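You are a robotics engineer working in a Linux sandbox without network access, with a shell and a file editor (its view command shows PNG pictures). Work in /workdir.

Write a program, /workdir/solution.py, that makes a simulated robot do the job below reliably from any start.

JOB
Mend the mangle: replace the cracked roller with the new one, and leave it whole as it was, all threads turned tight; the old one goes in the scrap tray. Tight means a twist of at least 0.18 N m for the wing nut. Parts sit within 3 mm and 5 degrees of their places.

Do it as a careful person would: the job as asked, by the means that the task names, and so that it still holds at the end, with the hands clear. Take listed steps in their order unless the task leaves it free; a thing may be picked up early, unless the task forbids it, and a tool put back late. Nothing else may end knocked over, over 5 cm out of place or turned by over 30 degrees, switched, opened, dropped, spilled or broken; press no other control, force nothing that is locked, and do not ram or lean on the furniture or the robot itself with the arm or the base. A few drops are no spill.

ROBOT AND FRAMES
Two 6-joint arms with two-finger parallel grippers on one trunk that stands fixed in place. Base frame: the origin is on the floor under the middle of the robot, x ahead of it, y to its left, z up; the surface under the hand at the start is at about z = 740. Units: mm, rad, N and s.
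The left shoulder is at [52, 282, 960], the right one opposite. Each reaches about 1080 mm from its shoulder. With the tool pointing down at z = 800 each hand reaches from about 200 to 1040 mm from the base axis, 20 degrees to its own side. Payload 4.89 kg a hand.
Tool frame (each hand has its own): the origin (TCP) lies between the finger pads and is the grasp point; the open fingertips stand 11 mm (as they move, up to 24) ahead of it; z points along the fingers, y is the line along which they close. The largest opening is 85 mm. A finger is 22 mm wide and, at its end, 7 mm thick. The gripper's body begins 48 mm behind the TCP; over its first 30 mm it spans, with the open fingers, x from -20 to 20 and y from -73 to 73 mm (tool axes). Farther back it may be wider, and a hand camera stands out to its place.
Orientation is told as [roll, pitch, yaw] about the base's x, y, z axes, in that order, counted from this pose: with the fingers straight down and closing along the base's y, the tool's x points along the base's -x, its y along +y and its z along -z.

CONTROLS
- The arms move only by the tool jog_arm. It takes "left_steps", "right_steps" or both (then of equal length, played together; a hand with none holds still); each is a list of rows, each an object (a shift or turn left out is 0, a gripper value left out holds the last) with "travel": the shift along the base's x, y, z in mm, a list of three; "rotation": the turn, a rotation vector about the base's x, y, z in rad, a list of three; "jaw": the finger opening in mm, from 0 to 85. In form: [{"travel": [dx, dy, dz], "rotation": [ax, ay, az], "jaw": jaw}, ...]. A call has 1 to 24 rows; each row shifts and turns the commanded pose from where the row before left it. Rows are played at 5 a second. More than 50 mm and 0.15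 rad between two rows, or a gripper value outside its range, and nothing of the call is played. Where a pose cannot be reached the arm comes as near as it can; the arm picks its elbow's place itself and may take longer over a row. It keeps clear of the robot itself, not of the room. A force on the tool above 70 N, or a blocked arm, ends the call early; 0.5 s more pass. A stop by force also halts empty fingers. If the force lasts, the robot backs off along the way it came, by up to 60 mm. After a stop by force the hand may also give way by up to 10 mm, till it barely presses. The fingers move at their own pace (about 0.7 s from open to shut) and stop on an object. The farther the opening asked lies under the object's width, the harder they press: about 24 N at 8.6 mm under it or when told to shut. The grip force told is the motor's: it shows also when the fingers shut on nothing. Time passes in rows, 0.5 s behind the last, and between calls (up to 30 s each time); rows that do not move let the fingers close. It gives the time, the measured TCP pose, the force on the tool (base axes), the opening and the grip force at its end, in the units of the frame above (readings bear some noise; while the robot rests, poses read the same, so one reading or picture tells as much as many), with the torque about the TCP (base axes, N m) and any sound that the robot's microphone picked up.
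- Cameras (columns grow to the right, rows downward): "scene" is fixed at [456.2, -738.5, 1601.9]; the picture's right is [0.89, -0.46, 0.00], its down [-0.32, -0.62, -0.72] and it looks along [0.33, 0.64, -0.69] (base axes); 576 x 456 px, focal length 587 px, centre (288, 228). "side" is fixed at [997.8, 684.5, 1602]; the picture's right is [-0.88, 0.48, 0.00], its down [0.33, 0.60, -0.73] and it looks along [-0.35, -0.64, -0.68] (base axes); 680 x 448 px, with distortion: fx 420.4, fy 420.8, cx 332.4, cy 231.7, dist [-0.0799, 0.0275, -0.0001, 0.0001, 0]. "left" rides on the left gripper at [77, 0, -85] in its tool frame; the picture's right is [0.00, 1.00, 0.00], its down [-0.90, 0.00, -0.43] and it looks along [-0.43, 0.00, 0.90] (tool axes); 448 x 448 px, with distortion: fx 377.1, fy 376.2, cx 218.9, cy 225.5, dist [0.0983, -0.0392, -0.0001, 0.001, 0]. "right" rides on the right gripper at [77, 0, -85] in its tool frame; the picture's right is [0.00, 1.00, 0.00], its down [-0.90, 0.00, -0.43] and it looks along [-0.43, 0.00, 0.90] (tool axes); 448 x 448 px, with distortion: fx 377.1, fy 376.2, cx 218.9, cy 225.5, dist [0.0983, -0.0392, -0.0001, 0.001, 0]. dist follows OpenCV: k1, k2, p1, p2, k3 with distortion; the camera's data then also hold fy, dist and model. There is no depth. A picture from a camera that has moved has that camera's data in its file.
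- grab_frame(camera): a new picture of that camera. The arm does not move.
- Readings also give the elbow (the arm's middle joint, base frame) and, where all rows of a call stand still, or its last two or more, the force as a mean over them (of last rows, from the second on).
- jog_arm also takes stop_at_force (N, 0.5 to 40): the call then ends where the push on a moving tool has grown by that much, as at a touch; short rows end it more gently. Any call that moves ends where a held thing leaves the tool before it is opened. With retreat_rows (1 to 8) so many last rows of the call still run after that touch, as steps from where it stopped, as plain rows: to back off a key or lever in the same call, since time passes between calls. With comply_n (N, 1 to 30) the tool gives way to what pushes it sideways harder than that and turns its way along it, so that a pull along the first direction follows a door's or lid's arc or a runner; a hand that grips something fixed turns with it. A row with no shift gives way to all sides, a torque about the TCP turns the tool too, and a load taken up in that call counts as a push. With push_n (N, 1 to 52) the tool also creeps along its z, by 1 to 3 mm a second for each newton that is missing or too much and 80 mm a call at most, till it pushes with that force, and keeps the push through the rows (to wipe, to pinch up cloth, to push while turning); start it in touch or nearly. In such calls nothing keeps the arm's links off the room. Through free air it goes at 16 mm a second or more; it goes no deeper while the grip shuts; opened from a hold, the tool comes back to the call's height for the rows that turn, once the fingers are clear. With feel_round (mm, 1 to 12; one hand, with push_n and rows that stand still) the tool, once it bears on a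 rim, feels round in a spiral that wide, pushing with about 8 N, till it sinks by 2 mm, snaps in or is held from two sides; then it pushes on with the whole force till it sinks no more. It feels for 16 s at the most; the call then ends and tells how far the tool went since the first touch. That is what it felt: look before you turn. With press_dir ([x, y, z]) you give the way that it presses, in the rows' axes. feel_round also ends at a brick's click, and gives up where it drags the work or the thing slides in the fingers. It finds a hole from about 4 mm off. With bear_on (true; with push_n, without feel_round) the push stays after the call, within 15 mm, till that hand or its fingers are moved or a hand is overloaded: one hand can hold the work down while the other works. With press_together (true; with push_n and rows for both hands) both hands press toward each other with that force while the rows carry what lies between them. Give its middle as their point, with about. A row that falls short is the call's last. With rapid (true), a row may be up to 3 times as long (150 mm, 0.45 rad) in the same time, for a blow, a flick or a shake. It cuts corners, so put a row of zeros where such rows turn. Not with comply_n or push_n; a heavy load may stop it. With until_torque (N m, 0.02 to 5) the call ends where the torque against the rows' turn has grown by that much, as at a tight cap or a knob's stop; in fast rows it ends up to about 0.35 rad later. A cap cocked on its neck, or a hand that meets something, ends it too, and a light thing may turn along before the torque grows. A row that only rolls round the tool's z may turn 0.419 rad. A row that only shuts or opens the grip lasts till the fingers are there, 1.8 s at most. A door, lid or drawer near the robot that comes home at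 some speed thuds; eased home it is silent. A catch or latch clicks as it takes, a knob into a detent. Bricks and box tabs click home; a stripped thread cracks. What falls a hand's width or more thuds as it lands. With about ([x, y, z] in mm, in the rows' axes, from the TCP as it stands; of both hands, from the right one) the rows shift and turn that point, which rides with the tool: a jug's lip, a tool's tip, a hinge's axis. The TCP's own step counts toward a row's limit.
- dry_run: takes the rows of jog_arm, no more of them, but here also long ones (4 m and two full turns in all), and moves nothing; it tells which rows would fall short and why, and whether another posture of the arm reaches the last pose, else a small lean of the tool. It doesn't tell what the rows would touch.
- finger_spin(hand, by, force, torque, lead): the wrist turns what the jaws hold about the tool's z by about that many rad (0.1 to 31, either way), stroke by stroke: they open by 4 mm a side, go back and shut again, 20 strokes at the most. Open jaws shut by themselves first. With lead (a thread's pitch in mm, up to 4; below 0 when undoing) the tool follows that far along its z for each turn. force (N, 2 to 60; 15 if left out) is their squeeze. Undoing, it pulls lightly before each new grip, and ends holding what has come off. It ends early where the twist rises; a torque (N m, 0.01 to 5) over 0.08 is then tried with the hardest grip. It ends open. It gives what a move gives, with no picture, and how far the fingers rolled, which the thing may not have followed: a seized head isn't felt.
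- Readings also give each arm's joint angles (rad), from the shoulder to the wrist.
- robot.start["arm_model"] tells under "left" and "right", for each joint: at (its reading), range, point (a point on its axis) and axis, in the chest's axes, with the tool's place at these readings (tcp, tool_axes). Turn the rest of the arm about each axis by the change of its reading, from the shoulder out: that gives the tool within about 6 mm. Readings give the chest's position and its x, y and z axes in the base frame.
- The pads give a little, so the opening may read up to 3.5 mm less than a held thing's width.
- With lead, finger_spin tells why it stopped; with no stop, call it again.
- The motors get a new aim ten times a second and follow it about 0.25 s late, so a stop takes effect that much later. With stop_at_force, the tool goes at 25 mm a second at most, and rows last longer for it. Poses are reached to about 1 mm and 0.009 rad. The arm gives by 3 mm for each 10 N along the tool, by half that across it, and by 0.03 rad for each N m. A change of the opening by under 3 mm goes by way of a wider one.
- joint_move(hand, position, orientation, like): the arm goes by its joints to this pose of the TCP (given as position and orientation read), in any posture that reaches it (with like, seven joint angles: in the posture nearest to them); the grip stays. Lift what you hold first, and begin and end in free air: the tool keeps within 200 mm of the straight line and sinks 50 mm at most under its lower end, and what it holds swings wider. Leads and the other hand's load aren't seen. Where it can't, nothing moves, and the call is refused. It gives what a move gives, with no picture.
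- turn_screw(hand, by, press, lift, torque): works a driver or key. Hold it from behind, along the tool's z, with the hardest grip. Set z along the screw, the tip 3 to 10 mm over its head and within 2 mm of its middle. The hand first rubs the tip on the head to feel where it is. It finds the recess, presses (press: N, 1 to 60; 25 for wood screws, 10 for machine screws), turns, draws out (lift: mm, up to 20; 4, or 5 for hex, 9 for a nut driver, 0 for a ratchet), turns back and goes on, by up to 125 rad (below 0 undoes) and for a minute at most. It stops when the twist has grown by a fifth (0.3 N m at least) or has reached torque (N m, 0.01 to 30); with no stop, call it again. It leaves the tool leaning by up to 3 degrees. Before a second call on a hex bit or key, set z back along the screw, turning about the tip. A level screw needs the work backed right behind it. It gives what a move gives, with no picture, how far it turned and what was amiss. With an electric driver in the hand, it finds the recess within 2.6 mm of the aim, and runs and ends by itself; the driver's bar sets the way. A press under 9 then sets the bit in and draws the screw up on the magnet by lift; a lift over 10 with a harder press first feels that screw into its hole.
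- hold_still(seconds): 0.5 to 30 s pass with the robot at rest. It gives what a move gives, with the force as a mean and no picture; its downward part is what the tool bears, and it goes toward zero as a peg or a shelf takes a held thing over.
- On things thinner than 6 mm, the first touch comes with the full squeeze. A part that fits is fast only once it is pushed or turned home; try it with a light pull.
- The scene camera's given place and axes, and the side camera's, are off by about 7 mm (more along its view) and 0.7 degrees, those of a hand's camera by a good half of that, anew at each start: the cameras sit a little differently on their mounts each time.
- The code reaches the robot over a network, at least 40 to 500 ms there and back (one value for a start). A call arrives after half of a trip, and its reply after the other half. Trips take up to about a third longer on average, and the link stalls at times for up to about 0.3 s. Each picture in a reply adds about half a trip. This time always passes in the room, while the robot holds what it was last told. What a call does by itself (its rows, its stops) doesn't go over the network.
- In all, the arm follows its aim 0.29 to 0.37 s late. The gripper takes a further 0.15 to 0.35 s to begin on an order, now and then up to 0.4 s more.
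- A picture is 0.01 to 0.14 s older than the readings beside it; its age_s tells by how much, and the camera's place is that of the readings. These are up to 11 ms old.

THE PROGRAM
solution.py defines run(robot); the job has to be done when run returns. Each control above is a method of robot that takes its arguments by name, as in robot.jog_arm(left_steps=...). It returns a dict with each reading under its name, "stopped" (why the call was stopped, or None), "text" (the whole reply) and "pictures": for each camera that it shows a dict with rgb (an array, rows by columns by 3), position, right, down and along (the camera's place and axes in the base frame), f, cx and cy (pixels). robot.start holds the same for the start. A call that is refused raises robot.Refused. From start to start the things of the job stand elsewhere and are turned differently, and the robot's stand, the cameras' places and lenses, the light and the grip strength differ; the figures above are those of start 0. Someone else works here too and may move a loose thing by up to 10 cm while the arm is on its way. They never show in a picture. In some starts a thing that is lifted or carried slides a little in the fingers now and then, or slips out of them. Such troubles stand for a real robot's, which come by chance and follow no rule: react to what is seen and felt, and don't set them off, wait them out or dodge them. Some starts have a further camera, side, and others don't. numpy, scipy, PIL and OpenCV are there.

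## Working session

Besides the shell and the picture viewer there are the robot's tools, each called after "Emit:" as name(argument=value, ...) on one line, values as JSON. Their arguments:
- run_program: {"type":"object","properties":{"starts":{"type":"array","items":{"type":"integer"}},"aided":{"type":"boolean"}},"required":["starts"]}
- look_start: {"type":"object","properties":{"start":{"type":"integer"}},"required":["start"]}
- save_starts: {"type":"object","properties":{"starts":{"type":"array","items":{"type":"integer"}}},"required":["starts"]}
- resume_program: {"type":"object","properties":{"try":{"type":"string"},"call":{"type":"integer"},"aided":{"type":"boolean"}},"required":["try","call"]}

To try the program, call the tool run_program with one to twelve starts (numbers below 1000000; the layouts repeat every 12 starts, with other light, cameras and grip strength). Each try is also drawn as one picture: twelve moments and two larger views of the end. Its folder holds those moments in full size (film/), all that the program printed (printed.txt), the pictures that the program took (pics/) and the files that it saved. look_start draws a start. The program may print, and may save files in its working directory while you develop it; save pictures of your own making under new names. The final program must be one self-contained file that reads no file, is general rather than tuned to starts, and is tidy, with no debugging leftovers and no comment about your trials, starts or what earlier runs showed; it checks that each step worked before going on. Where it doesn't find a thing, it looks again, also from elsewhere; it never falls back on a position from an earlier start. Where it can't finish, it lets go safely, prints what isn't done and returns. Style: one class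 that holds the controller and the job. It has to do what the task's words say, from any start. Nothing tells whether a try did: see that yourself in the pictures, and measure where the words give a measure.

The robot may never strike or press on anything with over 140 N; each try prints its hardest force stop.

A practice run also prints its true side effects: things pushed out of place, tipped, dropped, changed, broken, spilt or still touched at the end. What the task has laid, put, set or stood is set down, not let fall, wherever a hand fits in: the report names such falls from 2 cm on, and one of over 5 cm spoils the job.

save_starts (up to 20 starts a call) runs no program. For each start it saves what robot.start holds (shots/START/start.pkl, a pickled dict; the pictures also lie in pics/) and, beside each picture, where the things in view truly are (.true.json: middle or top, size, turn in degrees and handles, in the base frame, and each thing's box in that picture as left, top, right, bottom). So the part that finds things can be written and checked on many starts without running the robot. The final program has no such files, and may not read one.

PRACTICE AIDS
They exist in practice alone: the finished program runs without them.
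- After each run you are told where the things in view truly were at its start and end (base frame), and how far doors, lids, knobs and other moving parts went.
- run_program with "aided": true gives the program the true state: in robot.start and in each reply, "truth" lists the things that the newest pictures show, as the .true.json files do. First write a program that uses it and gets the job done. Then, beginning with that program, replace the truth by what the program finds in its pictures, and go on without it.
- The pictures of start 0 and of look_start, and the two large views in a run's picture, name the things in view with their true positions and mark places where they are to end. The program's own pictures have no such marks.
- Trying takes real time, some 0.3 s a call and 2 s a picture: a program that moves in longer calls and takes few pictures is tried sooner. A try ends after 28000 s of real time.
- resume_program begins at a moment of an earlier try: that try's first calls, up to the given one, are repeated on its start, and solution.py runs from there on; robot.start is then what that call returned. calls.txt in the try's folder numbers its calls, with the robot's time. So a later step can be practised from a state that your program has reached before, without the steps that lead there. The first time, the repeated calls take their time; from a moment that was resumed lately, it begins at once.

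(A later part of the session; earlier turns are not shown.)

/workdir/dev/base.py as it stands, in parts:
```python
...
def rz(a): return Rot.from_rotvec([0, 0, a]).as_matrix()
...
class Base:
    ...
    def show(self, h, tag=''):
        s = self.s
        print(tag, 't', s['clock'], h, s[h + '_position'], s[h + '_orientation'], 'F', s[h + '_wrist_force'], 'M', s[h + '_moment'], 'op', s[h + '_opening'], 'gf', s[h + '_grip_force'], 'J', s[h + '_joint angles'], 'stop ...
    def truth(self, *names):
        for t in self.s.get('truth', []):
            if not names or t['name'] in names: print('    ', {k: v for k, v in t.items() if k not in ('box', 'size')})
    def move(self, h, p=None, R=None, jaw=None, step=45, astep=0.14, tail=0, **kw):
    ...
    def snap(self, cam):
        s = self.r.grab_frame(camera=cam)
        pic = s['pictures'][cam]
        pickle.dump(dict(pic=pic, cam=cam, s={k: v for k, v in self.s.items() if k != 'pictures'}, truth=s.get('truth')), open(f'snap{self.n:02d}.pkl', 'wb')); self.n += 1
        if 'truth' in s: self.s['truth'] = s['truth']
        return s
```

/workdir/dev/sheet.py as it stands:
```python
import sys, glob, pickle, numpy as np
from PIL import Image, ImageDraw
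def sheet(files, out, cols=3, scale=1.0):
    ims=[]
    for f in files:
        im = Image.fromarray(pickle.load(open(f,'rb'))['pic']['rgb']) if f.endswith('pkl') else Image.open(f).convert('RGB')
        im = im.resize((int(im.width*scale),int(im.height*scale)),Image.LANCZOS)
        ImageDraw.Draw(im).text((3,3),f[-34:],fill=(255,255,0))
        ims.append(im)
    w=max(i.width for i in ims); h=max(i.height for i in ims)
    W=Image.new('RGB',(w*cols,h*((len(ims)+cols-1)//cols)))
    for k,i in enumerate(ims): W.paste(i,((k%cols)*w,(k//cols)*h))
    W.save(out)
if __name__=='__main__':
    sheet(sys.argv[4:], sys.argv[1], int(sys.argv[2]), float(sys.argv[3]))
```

View /workdir/tmp/a.png

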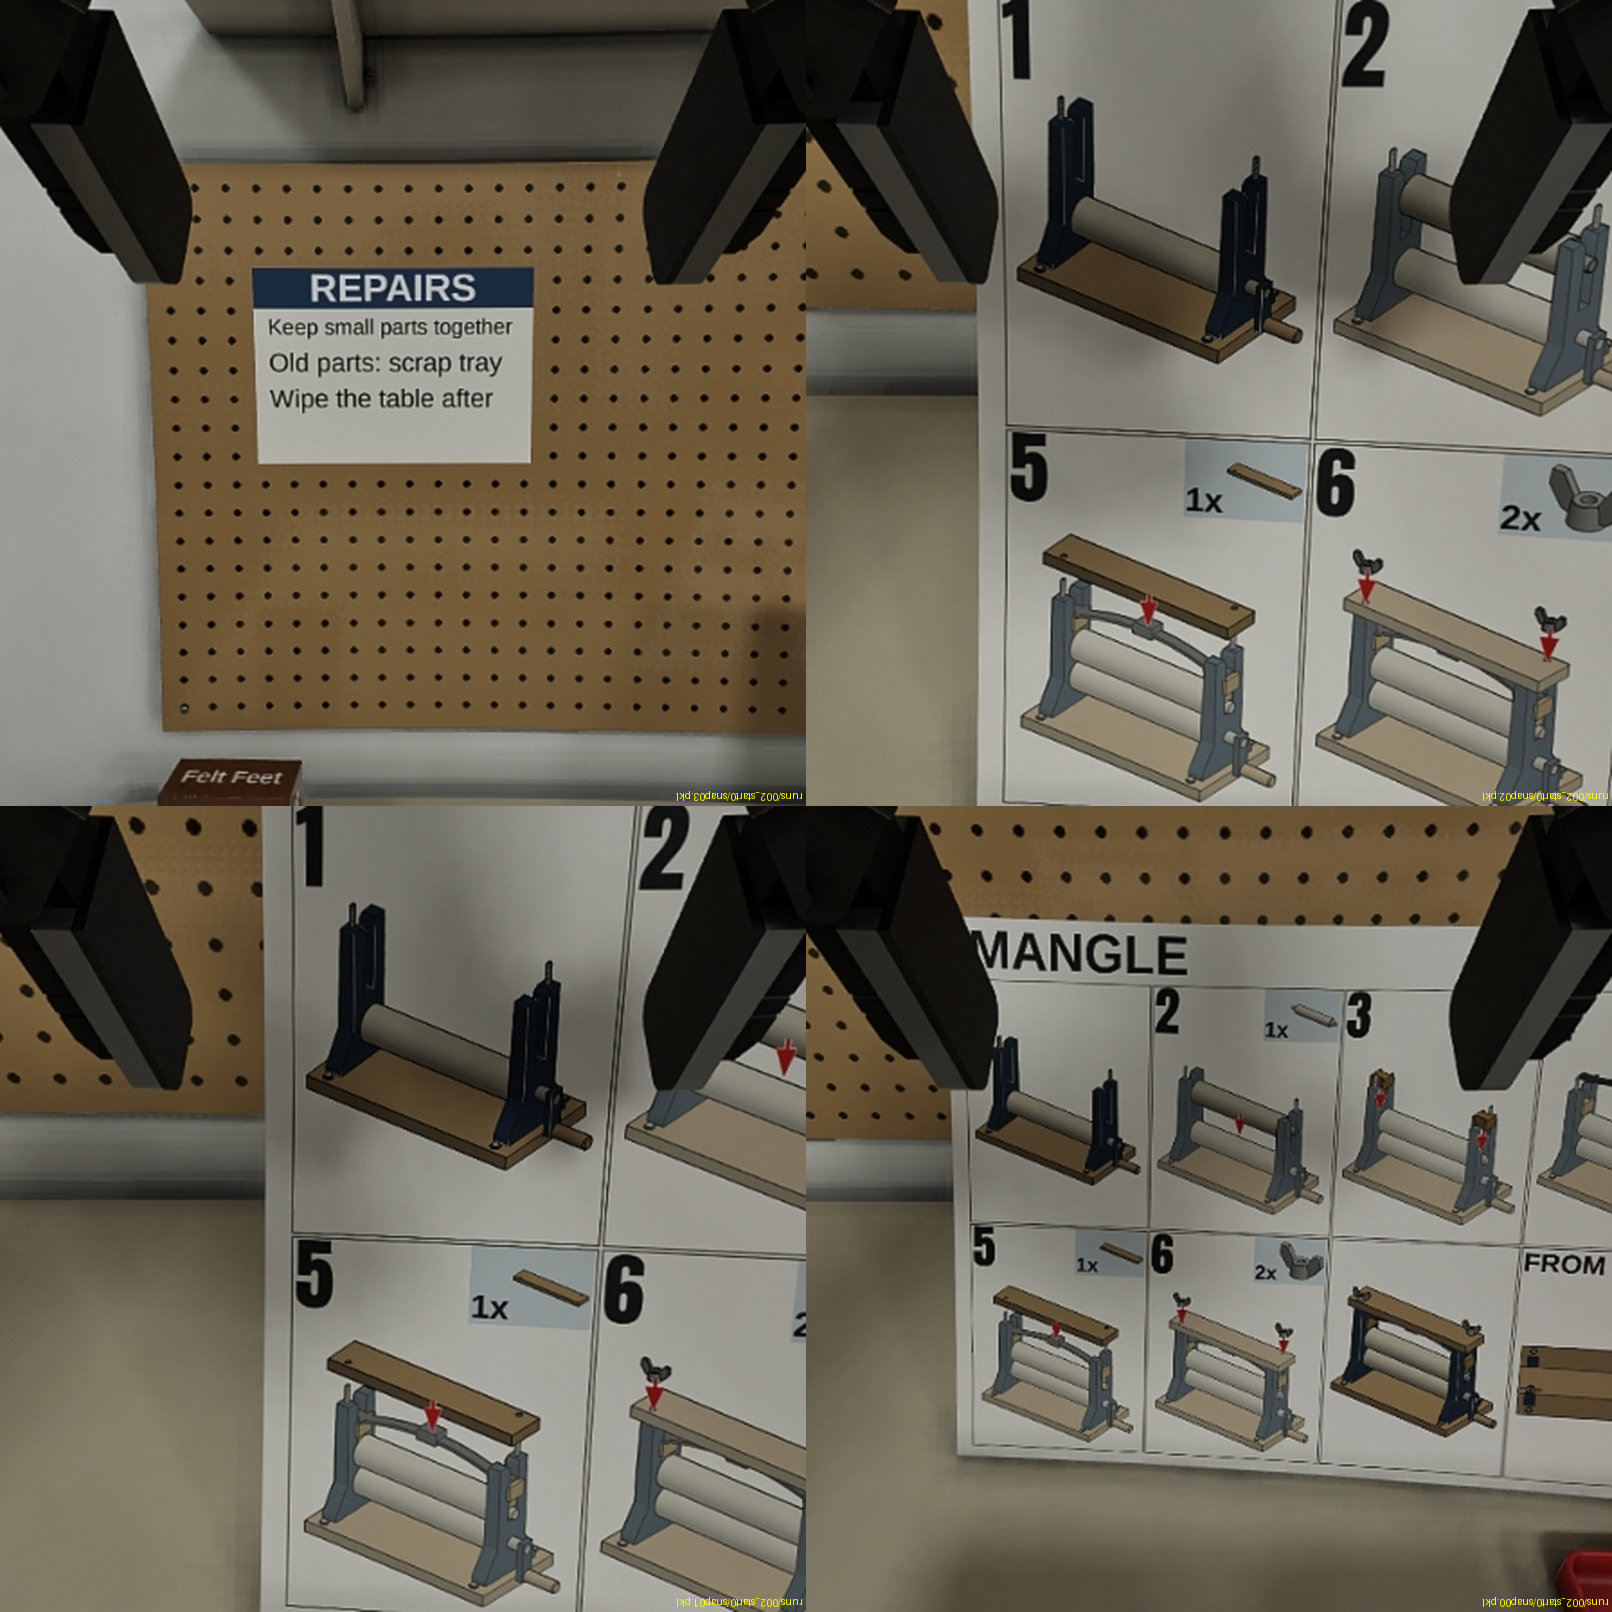

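View /workdir/tmp/b.png

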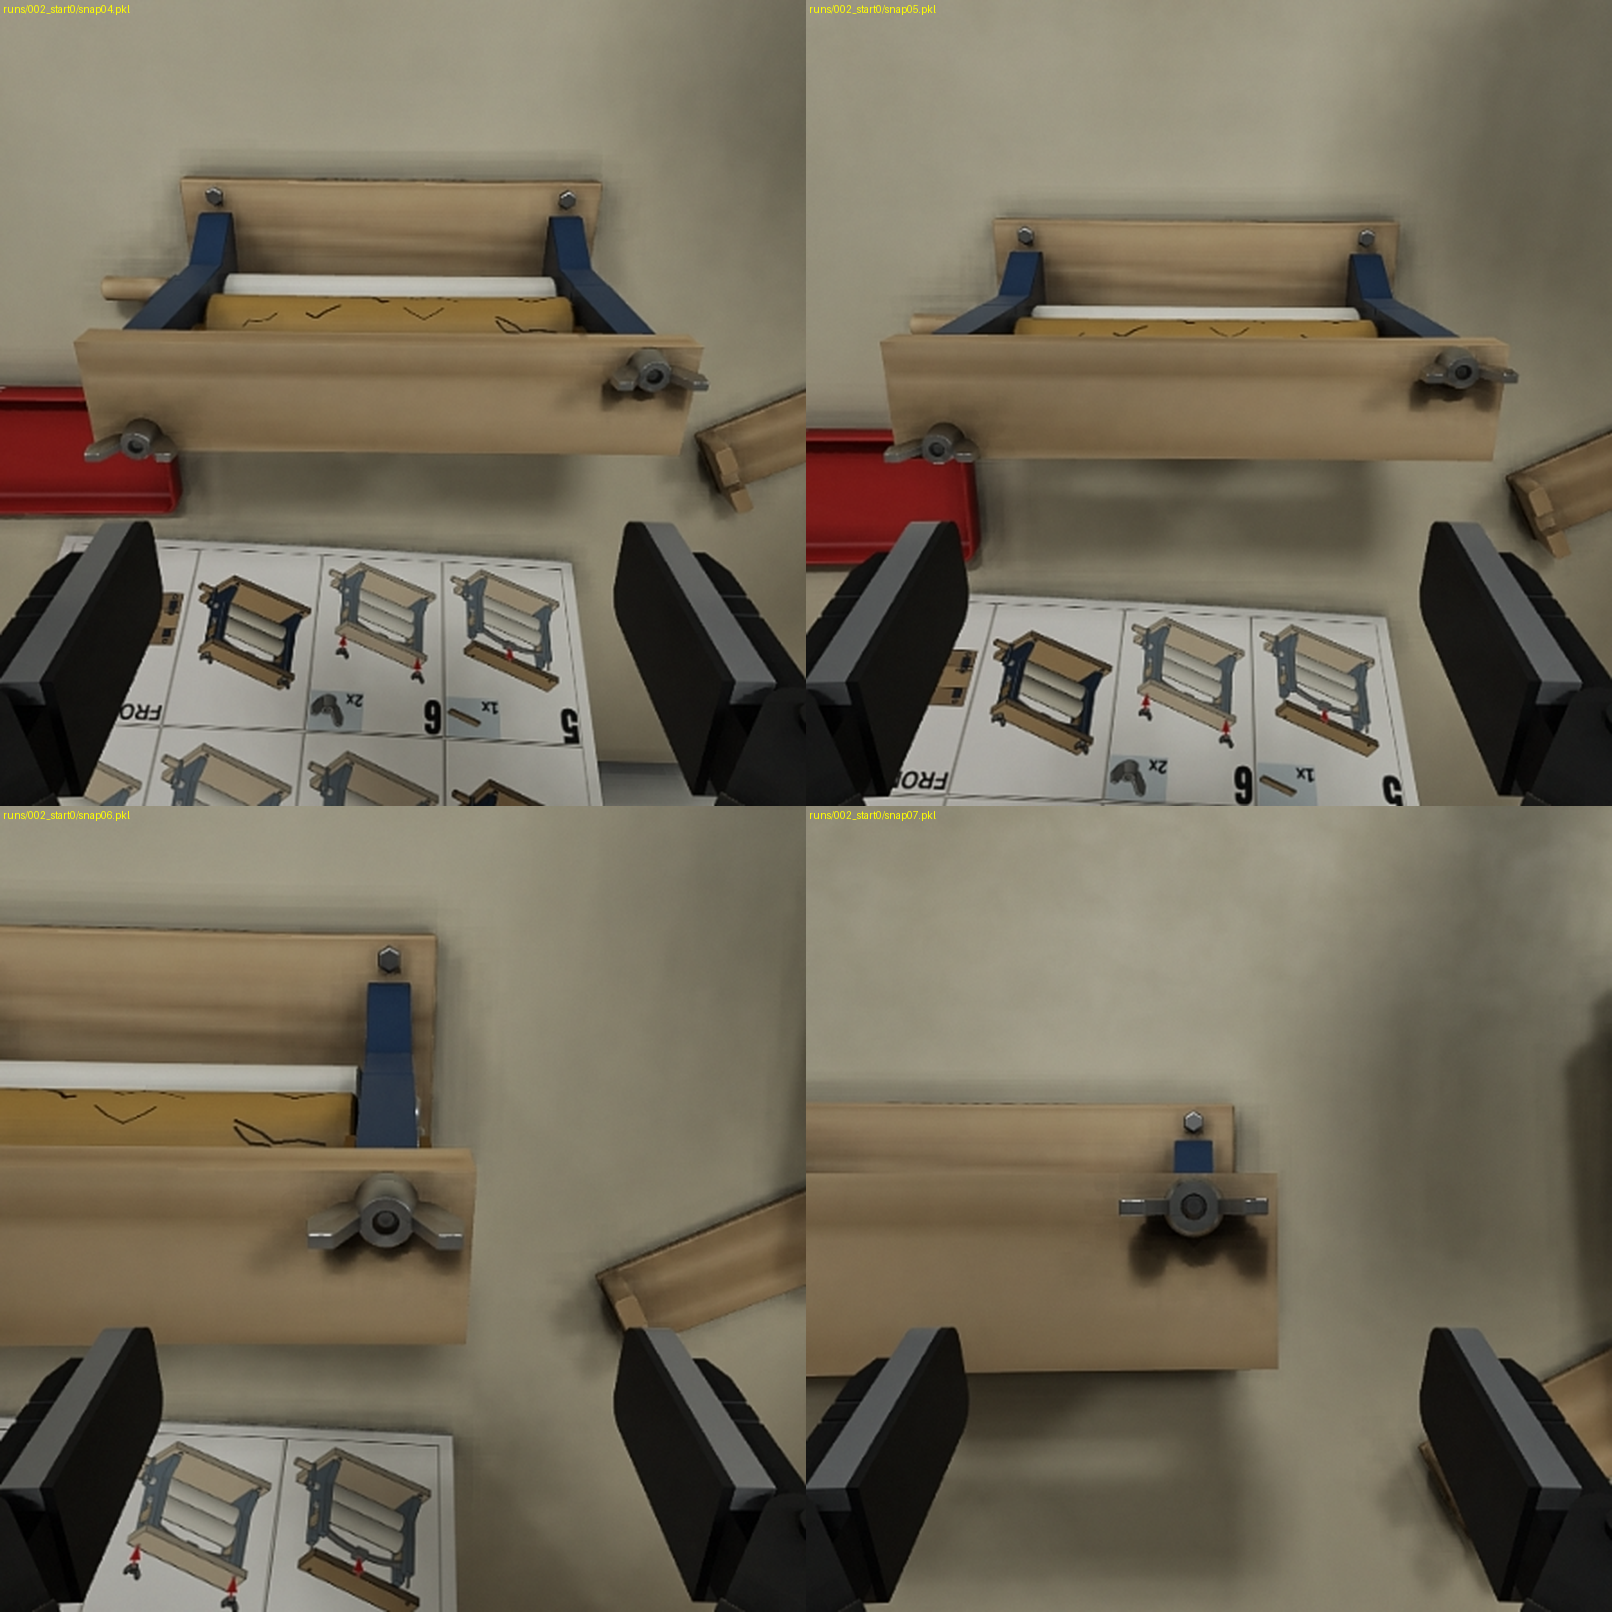

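View /workdir/tmp/c.png

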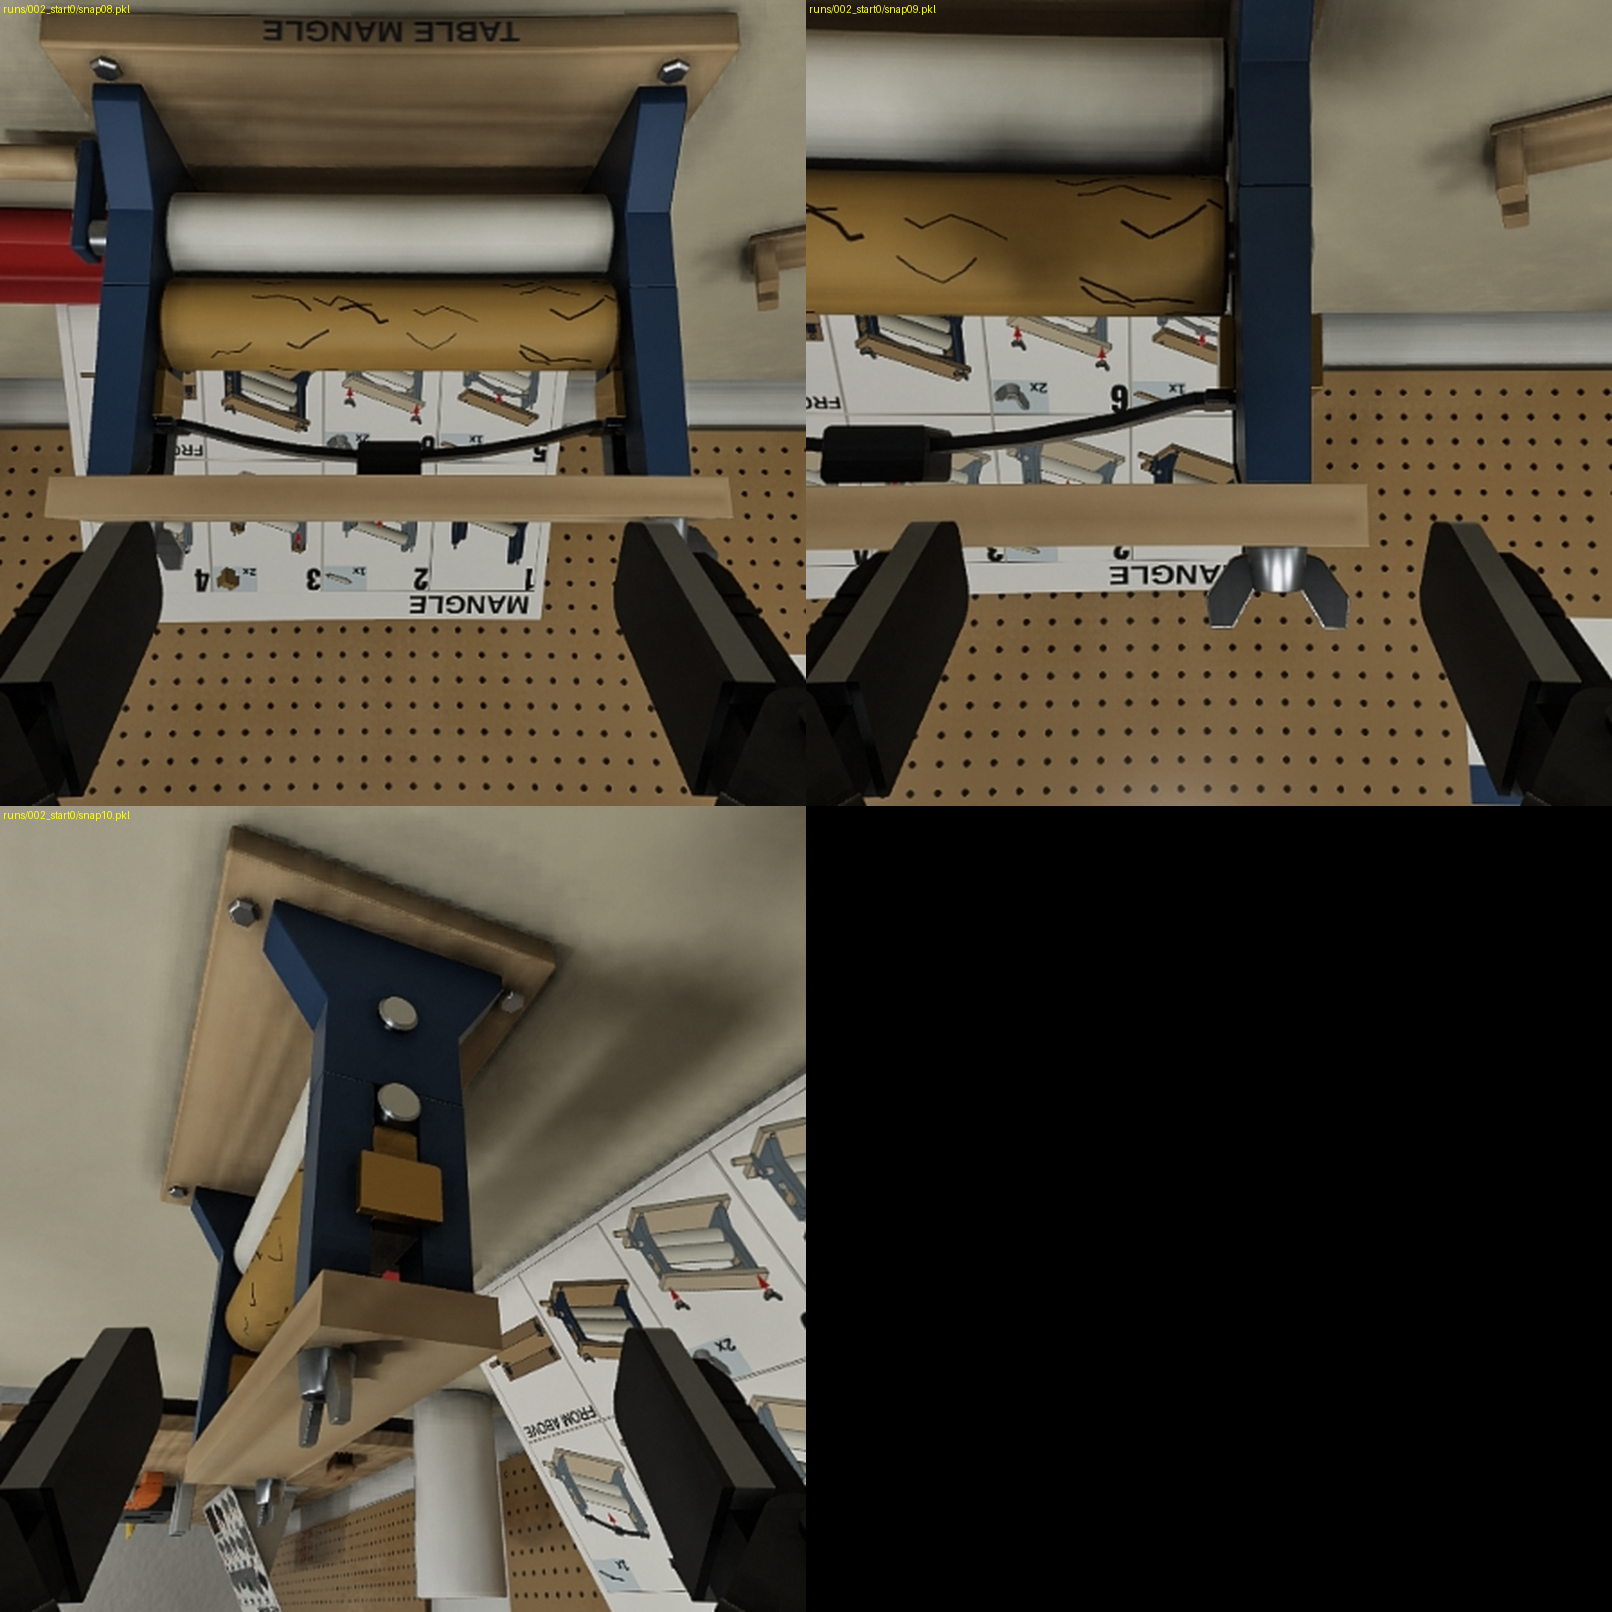

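```bash
cd /workdir
python3 -c "
import pickle,glob,numpy as np
from scipy.spatial.transform import Rotation as Rot
np.set_printoptions(precision=4,suppress=True)
R0=np.diag([-1.,1,-1])
def f(s,pic,h):
    R=Rot.from_euler('xyz',s[h+'_orientation']).as_matrix()@R0
    C=np.array([pic['right'],pic['down'],pic['along']]).T
    print(h,R.T@(pic['position']-s[h+'_position']),(R.T@C).T.ravel(), pic['f'],pic['cx'],pic['dist'][:2])
for fn in sorted(glob.glob('runs/002_start0/snap*.pkl')):
    d=pickle.load(open(fn,'rb')); f(d['s'],d['pic'],'left')
for i in range(12):
    s=pickle.load(open(f'shots/{i}/start.pkl','rb'))
    for h in ('left','right'): f(s,s['pictures'][h],h)
"
cat > dev/e2.py <<'EOF'

def run(robot):
    b = Base(robot)
    h='left'
    b.move(h, [726,112,1010], R0, jaw=40); b.show(h)
    b.snap(h)
    b.move(h, [726,112,1010], rz(-np.pi/2)@R0); b.show(h)
    b.move(h, [726,112,957], rz(-np.pi/2)@R0, step=20); b.show(h)
    b.move(h, [726,112,957], rz(-np.pi/2)@R0); b.show(h)
    b.snap(h)
    b.move(h, jaw=0); b.show(h)
    b.snap(h); b.truth('wing nut')
    for i in range(8):
        b.s = robot.finger_spin(hand=h, by=-6.28, force=20, torque=1.0, lead=-1.0); b.show(h)
        print([l for l in b.s['text'].split('\n') if not l.startswith(('left_','right_','chest','clock'))], [k for k in b.s if not k.startswith(('left_','right_','chest'))])
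        b.snap(h); b.truth('wing nut')
        if b.s[h+'_grip_force']>3: break
EOF
cat dev/base.py dev/e2.py > solution.py
```

```text
left [ 78.3134   1.366  -83.005 ] [ 0.      1.      0.0025 -0.9024  0.0011 -0.431  -0.431  -0.0022  0.9024] 377.1 218.9 [ 0.0983 -0.0392]
left [ 77.6599   0.833  -83.4861] [ 0.0003  1.     -0.0007 -0.903  -0.0001 -0.4296 -0.4296  0.0007  0.903 ] 377.1 218.9 [ 0.0983 -0.0392]
left [ 77.4782   1.1931 -84.0159] [ 0.0006  1.      0.0003 -0.9028  0.0005 -0.4301 -0.4301 -0.0001  0.9028] 377.1 218.9 [ 0.0983 -0.0392]
left [ 77.8092   0.8421 -84.0457] [ 0.0005  1.     -0.0003 -0.903   0.0003 -0.4298 -0.4298  0.0005  0.9029] 377.1 218.9 [ 0.0983 -0.0392]
left [ 77.2618   0.8677 -83.551 ] [-0.0001  1.      0.0002 -0.9026 -0.0001 -0.4304 -0.4305 -0.0003  0.9027] 377.1 218.9 [ 0.0983 -0.0392]
left [ 76.98     1.0929 -83.4814] [ 0.0006  1.      0.0005 -0.9039  0.0007 -0.4279 -0.4279 -0.0002  0.9038] 377.1 218.9 [ 0.0983 -0.0392]
left [ 77.1841   1.2025 -83.5657] [-0.0013  1.      0.0005 -0.9026 -0.001  -0.4303 -0.4303 -0.0009  0.9026] 377.1 218.9 [ 0.0983 -0.0392]
left [ 75.792    0.8634 -84.4237] [ 0.0016  1.     -0.0018 -0.9047  0.0006 -0.4261 -0.4261  0.0024  0.9046] 377.1 218.9 [ 0.0983 -0.0392]
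left [ 77.8044   1.     -84.1419] [-0.0005  1.      0.0013 -0.9029  0.     -0.4299 -0.4299 -0.0013  0.9029] 377.1 218.9 [ 0.0983 -0.0392]
left [ 78.4378   0.8552 -84.4494] [-0.0002  1.      0.0001 -0.9022 -0.0001 -0.4311 -0.4312 -0.0002  0.9023] 377.1 218.9 [ 0.0983 -0.0392]
left [ 78.5029  -0.0105 -84.2863] [ 0.0002  1.      0.0006 -0.9024  0.0006 -0.431  -0.4309 -0.0004  0.9024] 377.1 218.9 [ 0.0983 -0.0392]
left [ 77.    1.1 -83.5] [-0.0007  1.      0.0005 -0.903  -0.0004 -0.4297 -0.4297 -0.0007  0.903 ] 377.1 218.9 [ 0.0983 -0.0392]
right [ 76.7   0.1 -85.1] [-0.0008  1.      0.0007 -0.903  -0.0005 -0.4296 -0.4296 -0.0009  0.903 ] 377.1 218.9 [ 0.0983 -0.0392]
left [ 77.7   0.9 -83.3] [-0.0004  1.      0.0011 -0.902   0.0001 -0.4317 -0.4317 -0.0012  0.902 ] 377.1 218.9 [ 0.0983 -0.0392]
right [ 76.8   0.3 -84.8] [-0.0007  1.      0.0009 -0.9021 -0.0002 -0.4316 -0.4316 -0.0011  0.9021] 377.1 218.9 [ 0.0983 -0.0392]
left [ 77.5   1.2 -83.4] [ 0.0018  1.     -0.0004 -0.9027  0.0015 -0.4303 -0.4303  0.0011  0.9027] 377.1 218.9 [ 0.0983 -0.0392]
right [ 76.5304   0.     -84.8532] [ 0.0016  1.     -0.0007 -0.9029  0.0012 -0.43   -0.43    0.0014  0.9029] 377.1 218.9 [ 0.0983 -0.0392]
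left [ 76.1   0.1 -83.7] [-0.0003  1.     -0.0003 -0.9021 -0.0004 -0.4316 -0.4316  0.0002  0.9021] 377.1 218.9 [ 0.0983 -0.0392]
right [ 76.8     -0.1155 -84.5002] [-0.0007  1.     -0.0005 -0.9019 -0.0009 -0.4321 -0.4321  0.0001  0.9019] 377.1 218.9 [ 0.0983 -0.0392]
left [ 77.5  -0.7 -83.4] [-0.0015  1.      0.     -0.9033 -0.0014 -0.4289 -0.4289 -0.0006  0.9033] 377.1 218.9 [ 0.0983 -0.0392]
right [ 77.2   0.1 -84.8] [-0.0014  1.     -0.0005 -0.9033 -0.0015 -0.429  -0.429  -0.0002  0.9033] 377.1 218.9 [ 0.0983 -0.0392]
left [ 77.7  -0.9 -83.6] [ 0.0011  1.      0.0003 -0.9024  0.0012 -0.4308 -0.4308  0.0002  0.9024] 377.1 218.9 [ 0.0983 -0.0392]
right [ 76.7   0.1 -84.8] [ 0.0009  1.      0.0001 -0.9025  0.0009 -0.4308 -0.4308  0.0003  0.9025] 377.1 218.9 [ 0.0983 -0.0392]
left [ 76.3  -0.7 -83.6] [-0.0004  1.      0.0019 -0.9028  0.0004 -0.4301 -0.4301 -0.0019  0.9028] 377.1 218.9 [ 0.0983 -0.0392]
right [ 77.1  -0.1 -84.8] [-0.0006  1.      0.0017 -0.9028  0.0001 -0.4301 -0.4301 -0.0017  0.9028] 377.1 218.9 [ 0.0983 -0.0392]
left [ 78.   -1.1 -83.3] [-0.0002  1.      0.0001 -0.902  -0.0001 -0.4317 -0.4317 -0.0002  0.902 ] 377.1 218.9 [ 0.0983 -0.0392]
right [ 77.1   0.3 -84.6] [-0.0003  1.     -0.0002 -0.9019 -0.0003 -0.432  -0.432   0.      0.9019] 377.1 218.9 [ 0.0983 -0.0392]
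left [ 77.8  -0.4 -83.5] [-0.0002  1.     -0.0014 -0.9031 -0.0008 -0.4295 -0.4295  0.0012  0.9031] 377.1 218.9 [ 0.0983 -0.0392]
right [ 76.9304   0.1    -84.854 ] [-0.0002  1.     -0.0016 -0.9033 -0.0009 -0.429  -0.429   0.0015  0.9033] 377.1 218.9 [ 0.0983 -0.0392]
left [ 78.   -0.8 -83.2] [ 0.0009  1.     -0.0007 -0.9026  0.0005 -0.4305 -0.4305  0.001   0.9026] 377.1 218.9 [ 0.0983 -0.0392]
right [ 77.3   0.1 -85.1] [ 0.0008  1.     -0.0003 -0.9023  0.0007 -0.4311 -0.4311  0.0006  0.9023] 377.1 218.9 [ 0.0983 -0.0392]
left [ 76.9  -1.3 -83.3] [-0.001   1.     -0.0003 -0.9029 -0.001  -0.4298 -0.4298 -0.0001  0.9029] 377.1 218.9 [ 0.0983 -0.0392]
right [ 77.1302   0.     -84.9544] [-0.0011  1.     -0.0006 -0.9034 -0.0012 -0.429  -0.429   0.      0.9034] 377.1 218.9 [ 0.0983 -0.0392]
left [ 76.    0.2 -83.6] [ 0.0004  1.      0.0001 -0.9026  0.0005 -0.4307 -0.4307  0.      0.9026] 377.1 218.9 [ 0.0983 -0.0392]
right [ 76.7304  -0.1    -84.8536] [ 0.0006  1.     -0.0004 -0.9027  0.0003 -0.4303 -0.4303  0.0006  0.9027] 377.1 218.9 [ 0.0983 -0.0392]
```

Emit:
run_program(starts=[0], aided=true)

```text
start 0: the program ran to its end; ended at 281 s after 24 calls; force stops 0; side effects: none; picture: runs/003_start0/film.png
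truly, at the start (base frame, mm): new roller middle [727.0, 363.0, 765.0], turned 6.0 degrees; bearing block middle [744.0, 112.0, 870.0], turned -90.0 degrees; bearing block middle [744.0, -112.0, 870.0], turned -90.0 degrees; leaf spring middle [744.0, 0.0, 902.0], turned -90.0 degrees; top bar middle [744.0, 0.0, 923.0], turned -90.0 degrees; wing nut middle [726.0, 112.0, 942.0], turned -90.0 degrees; wing nut middle [762.0, -112.0, 942.0], turned -90.0 degrees; cracked roller middle [744.0, 0.0, 843.0], turned -90.0 degrees; scrap top [874.0, -310.0, 744.0], turned -90.0 degrees
truly, at the end (base frame, mm): new roller middle [727.0, 363.0, 765.0], turned 6.0 degrees; bearing block middle [744.0, 112.0, 870.0], turned -90.0 degrees; bearing block middle [744.0, -112.0, 870.0], turned -90.0 degrees; leaf spring middle [744.0, 0.0, 902.0], turned -90.0 degrees; top bar middle [744.0, 0.0, 923.0], turned -90.0 degrees; wing nut middle [726.0, 112.0, 943.0], turned 109.0 degrees; wing nut middle [762.0, -112.0, 942.0], turned -90.0 degrees; cracked roller middle [744.0, 0.0, 843.0], turned -90.0 degrees; scrap top [874.0, -310.0, 744.0], turned -90.0 degrees; mangle crank middle [744.0, -9.0, 798.0], turned to 0.0 degrees (shut 0.0, open 360.0); roller rest middle [829.0, 356.0, 757.0], turned -62.0 degrees; leaflet middle [1067.0, -61.0, 873.0], turned -94.0 degrees
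truly, parts that move: mangle crank turns from 0 (shut) to 360 (open) degrees: 0 at the start, 0 to 0 on the way, 0 at the end
2 J [0.255, 0.614, 0.0, 1.22, 1.831, 1.581, 1.808] stop None
['fingers rolled: -6.283', 'strokes: 3'] ['stopped', 'text', 'clock', 'fingers rolled', 'strokes', 'truth', 'pictures']
     {'name': 'wing nut', 'centre': [726.0, 112.0, 943.0], 'yaw': 111.0, 'tilt': 0, 'foot_top_z': [932.0, 954.0]}
     {'name': 'wing nut', 'centre': [762.0, -112.0, 942.0], 'yaw': -90.0, 'tilt': 0, 'foot_top_z': [931.0, 953.0]}
 t 176.5 left [726.1, 111.5, 963.0] [0.007, -0.002, 1.555] F [0.2, 0.0, -0.3] M [0.03, 0.01, 0.01] op 22.0 gf 0.0 J [0.25, 0.614, 0.0, 1.218, 1.824, 1.571, 1.805] stop None
['fingers rolled: -6.283', 'strokes: 3'] ['stopped', 'text', 'clock', 'fingers rolled', 'strokes', 'truth', 'pictures']
     {'name': 'wing nut', 'centre': [726.0, 112.0, 943.0], 'yaw': 110.0, 'tilt': 0, 'foot_top_z': [932.0, 954.0]}
     {'name': 'wing nut', 'centre': [762.0, -112.0, 942.0], 'yaw': -90.0, 'tilt': 0, 'foot_top_z': [931.0, 953.0]}
 t 211.4 left [726.1, 111.3, 964.0] [0.007, 0.006, 1.553] F [0.5, -0.3, -0.1] M [0.03, 0.0, -0.02] op 21.5 gf 0.1 J [0.248, 0.613, 0.0, 1.22, 1.827, 1.564, 1.801] stop None
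['fingers rolled: -6.283', 'strokes: 3'] ['stopped', 'text', 'clock', 'fingers rolled', 'strokes', 'truth', 'pictures']
     {'name': 'wing nut', 'centre': [726.0, 112.0, 943.0], 'yaw': 110.0, 'tilt': 0, 'foot_top_z': [932.0, 954.0]}
     {'name': 'wing nut', 'centre': [762.0, -112.0, 942.0], 'yaw': -90.0, 'tilt': 0, 'foot_top_z': [931.0, 953.0]}
 t 245.7 left [726.3, 112.3, 964.4] [0.004, 0.014, 1.543] F [-0.9, 0.1, -0.6] M [-0.02, -0.01, 0.01] op 21.5 gf 0.0 J [0.244, 0.607, 0.0, 1.229, 1.834, 1.557, 1.787] stop None
['fingers rolled: -6.283', 'strokes: 3'] ['stopped', 'text', 'clock', 'fingers rolled', 'strokes', 'truth', 'pictures']
     {'name': 'wing nut', 'centre': [726.0, 112.0, 943.0], 'yaw': 110.0, 'tilt': 0, 'foot_top_z': [932.0, 954.0]}
     {'name': 'wing nut', 'centre': [762.0, -112.0, 942.0], 'yaw': -90.0, 'tilt': 0, 'foot_top_z': [931.0, 953.0]}
 t 280.4 left [725.7, 112.0, 965.2] [-0.006, 0.012, 1.538] F [-0.4, 0.8, -0.6] M [0.0, 0.0, 0.02] op 21.2 gf 0.0 J [0.246, 0.602, 0.0, 1.236, 1.847, 1.56, 1.784] stop None
['fingers rolled: -6.283', 'strokes: 3'] ['stopped', 'text', 'clock', 'fingers rolled', 'strokes', 'truth', 'pictures']
     {'name': 'wing nut', 'centre': [726.0, 112.0, 943.0], 'yaw': 109.0, 'tilt': 0, 'foot_top_z': [932.0, 954.0]}
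     {'name': 'wing nut', 'centre': [762.0, -112.0, 942.0], 'yaw': -90.0, 'tilt': 0, 'foot_top_z': [931.0, 953.0]}
```

```bash
cd /workdir; R=runs/003_start0; head -22 $R/printed.txt | cut -c1-220; python3 dev/sheet.py tmp/a.png 3 1.2 $R/snap0[0-5].pkl
```

```text
 t 2.2 left [725.4, 111.7, 1009.4] [0.002, 0.002, 0.0] F [-0.8, -0.8, -0.1] M [0.02, 0.01, -0.05] op 39.7 gf 0.1 J [0.25, 0.585, 0.0, 1.148, 1.73, 1.573, 0.251] stop None
 t 5.9 left [726.9, 112.1, 1011.3] [-0.002, -0.002, -1.573] F [0.5, 0.3, -0.4] M [0.01, 0.01, 0.02] op 40.4 gf 0.1 J [0.248, 0.586, 0.0, 1.14, 1.724, 1.569, -1.325] stop None
 t 7.4 left [726.3, 112.5, 957.2] [-0.002, -0.002, -1.573] F [-0.2, 0.2, -0.3] M [-0.01, 0.01, 0.02] op 40.0 gf 0.1 J [0.248, 0.614, 0.0, 1.236, 1.848, 1.569, -1.323] stop None
 t 8.5 left [725.9, 111.5, 957.2] [-0.002, 0.0, -1.573] F [-1.2, -0.3, -0.1] M [0.0, 0.0, 0.01] op 40.0 gf 0.0 J [0.25, 0.614, 0.0, 1.236, 1.848, 1.569, -1.321] stop None
 t 10.6 left [726.1, 111.4, 957.2] [0.002, 0.005, -1.564] F [1.5, 0.0, 0.6] M [-0.02, -0.02, -0.01] op 16.1 gf 23.8 J [0.251, 0.614, 0.0, 1.236, 1.852, 1.576, -1.312] stop None
     {'name': 'wing nut', 'centre': [726.0, 112.0, 942.0], 'yaw': -90.0, 'tilt': 0, 'foot_top_z': [931.0, 953.0]}
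     {'name': 'wing nut', 'centre': [762.0, -112.0, 942.0], 'yaw': -90.0, 'tilt': 0, 'foot_top_z': [931.0, 953.0]}
 t 37.3 left [725.9, 111.8, 958.4] [-0.005, -0.005, 1.573] F [-0.5, 0.4, -0.3] M [0.04, -0.02, 0.0] op 24.8 gf 0.1 J [0.251, 0.611, 0.0, 1.239, 1.855, 1.578, 1.824] stop None
['fingers rolled: -6.283', 'strokes: 3'] ['stopped', 'text', 'clock', 'fingers rolled', 'strokes', 'truth', 'pictures']
     {'name': 'wing nut', 'centre': [726.0, 112.0, 943.0], 'yaw': 113.0, 'tilt': 0, 'foot_top_z': [932.0, 954.0]}
     {'name': 'wing nut', 'centre': [762.0, -112.0, 942.0], 'yaw': -90.0, 'tilt': 0, 'foot_top_z': [931.0, 953.0]}
 t 72.1 left [725.8, 112.6, 959.4] [-0.005, -0.01, 1.566] F [0.0, 0.0, 0.8] M [0.0, -0.03, 0.02] op 23.7 gf 0.1 J [0.253, 0.611, 0.0, 1.236, 1.85, 1.581, 1.819] stop None
['fingers rolled: -6.283', 'strokes: 3'] ['stopped', 'text', 'clock', 'fingers rolled', 'strokes', 'truth', 'pictures']
     {'name': 'wing nut', 'centre': [726.0, 112.0, 943.0], 'yaw': 112.0, 'tilt': 0, 'foot_top_z': [932.0, 954.0]}
     {'name': 'wing nut', 'centre': [762.0, -112.0, 942.0], 'yaw': -90.0, 'tilt': 0, 'foot_top_z': [931.0, 953.0]}
 t 107.2 left [725.8, 111.6, 960.7] [-0.003, -0.014, 1.558] F [1.0, -1.0, -0.1] M [-0.01, 0.01, -0.01] op 23.7 gf 0.1 J [0.255, 0.613, 0.0, 1.229, 1.843, 1.587, 1.813] stop None
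['fingers rolled: -6.283', 'strokes: 3'] ['stopped', 'text', 'clock', 'fingers rolled', 'strokes', 'truth', 'pictures']
     {'name': 'wing nut', 'centre': [726.0, 112.0, 943.0], 'yaw': 112.0, 'tilt': 0, 'foot_top_z': [932.0, 954.0]}
     {'name': 'wing nut', 'centre': [762.0, -112.0, 942.0], 'yaw': -90.0, 'tilt': 0, 'foot_top_z': [931.0, 953.0]}
 t 141.8 left [726.2, 111.4, 962.0] [0.002, -0.013, 1.555] F [0.6, -0.5, 1.1] M [-0.02, 0.01, 0.0] op 22.0 gf 0.2 J [0.255, 0.614, 0.0, 1.22, 1.831, 1.581, 1.808] stop None
['fingers rolled: -6.283', 'strokes: 3'] ['stopped', 'text', 'clock', 'fingers rolled', 'strokes', 'truth', 'pictures']
     {'name': 'wing nut', 'centre': [726.0, 112.0, 943.0], 'yaw': 111.0, 'tilt': 0, 'foot_top_z': [932.0, 954.0]}
```

View /workdir/tmp/a.png

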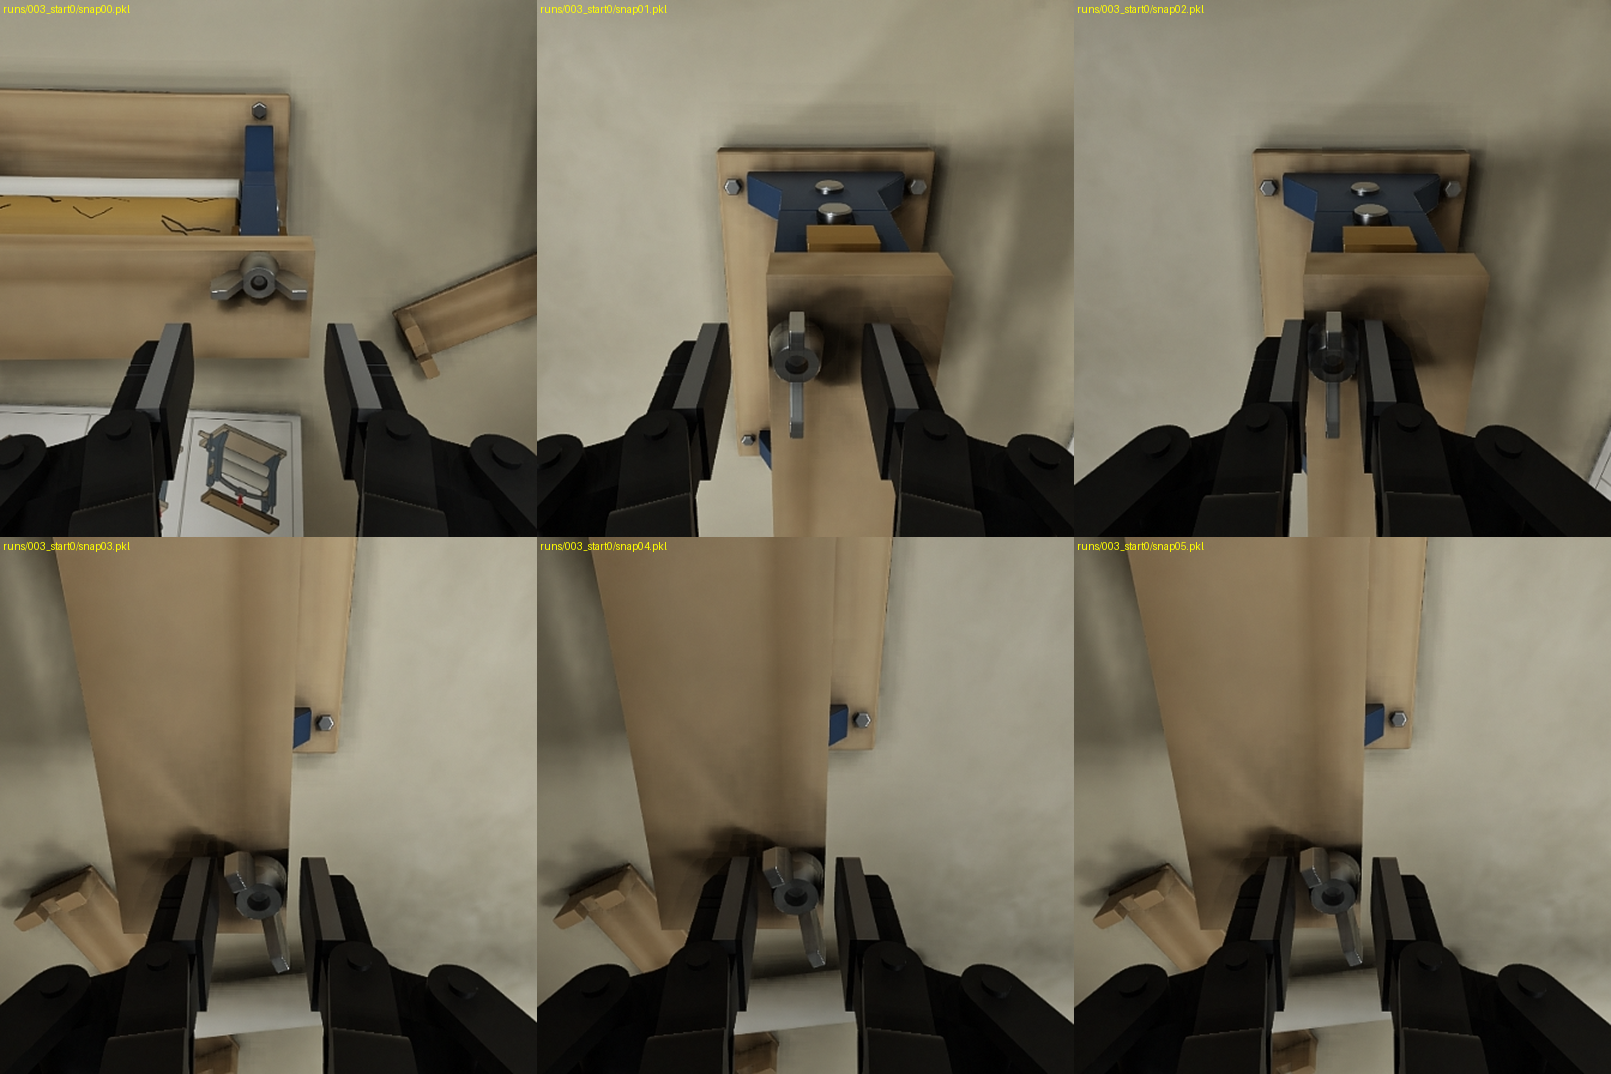

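```bash
cd /workdir
cat > dev/e3.py <<'EOF'

def run(robot):
    b = Base(robot)
    h='left'
    def short(tag):
        s=b.s; print(tag, s['clock'], s[h+'_position'], s[h+'_orientation'], s[h+'_wrist_force'], s[h+'_moment'], s[h+'_opening'], s['stopped'], [l for l in b.s['text'].split('\n') if not l.startswith(('left','right','chest','clock'))])
    b.move(h, [726,112,1010], rz(-np.pi/2)@R0, jaw=50)
    z=957
    b.move(h, [726,112,z], rz(-np.pi/2)@R0, step=20)
    for i in range(16):
        b.move(h, jaw=0, tail=2)
        if i==0:
            for k in range(4):
                b.s=robot.jog_arm(left_steps=[dict(rotation=[0,0,0.03])]+[{}]*3); short('  ')
        z+=0.75
        b.move(h, [726,112,z], rz(np.pi/2-0.001)@R0) if b.s[h+'_orientation'][2]>-np.pi/2+0.0 else (b.move(h,[726,112,z-0.4],R0), b.move(h, [726,112,z], rz(np.pi/2)@R0))
        b.s=robot.jog_arm(left_steps=[{}]*3); short('turned')
        b.s=robot.jog_arm(left_steps=[dict(travel=[0,0,2])]+[{}]*3); short('pull')
        b.snap(h); print([ (t['centre'],t['yaw'],t['tilt']) for t in b.s['truth'] if t['name']=='wing nut'][:1])
        if b.s[h+'_wrist_force'][2]>-1.5: break
        b.move(h,[726,112,z])
        b.move(h, jaw=50, tail=1)
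        b.move(h,[726,112,z],R0); b.move(h,[726,112,z],rz(-np.pi/2)@R0)
    b.move(h,[726,112,z+30],step=5); short('up'); b.snap(h); b.truth('wing nut')
EOF
cat dev/base.py dev/e3.py > solution.py
```

```text
(no output)
```

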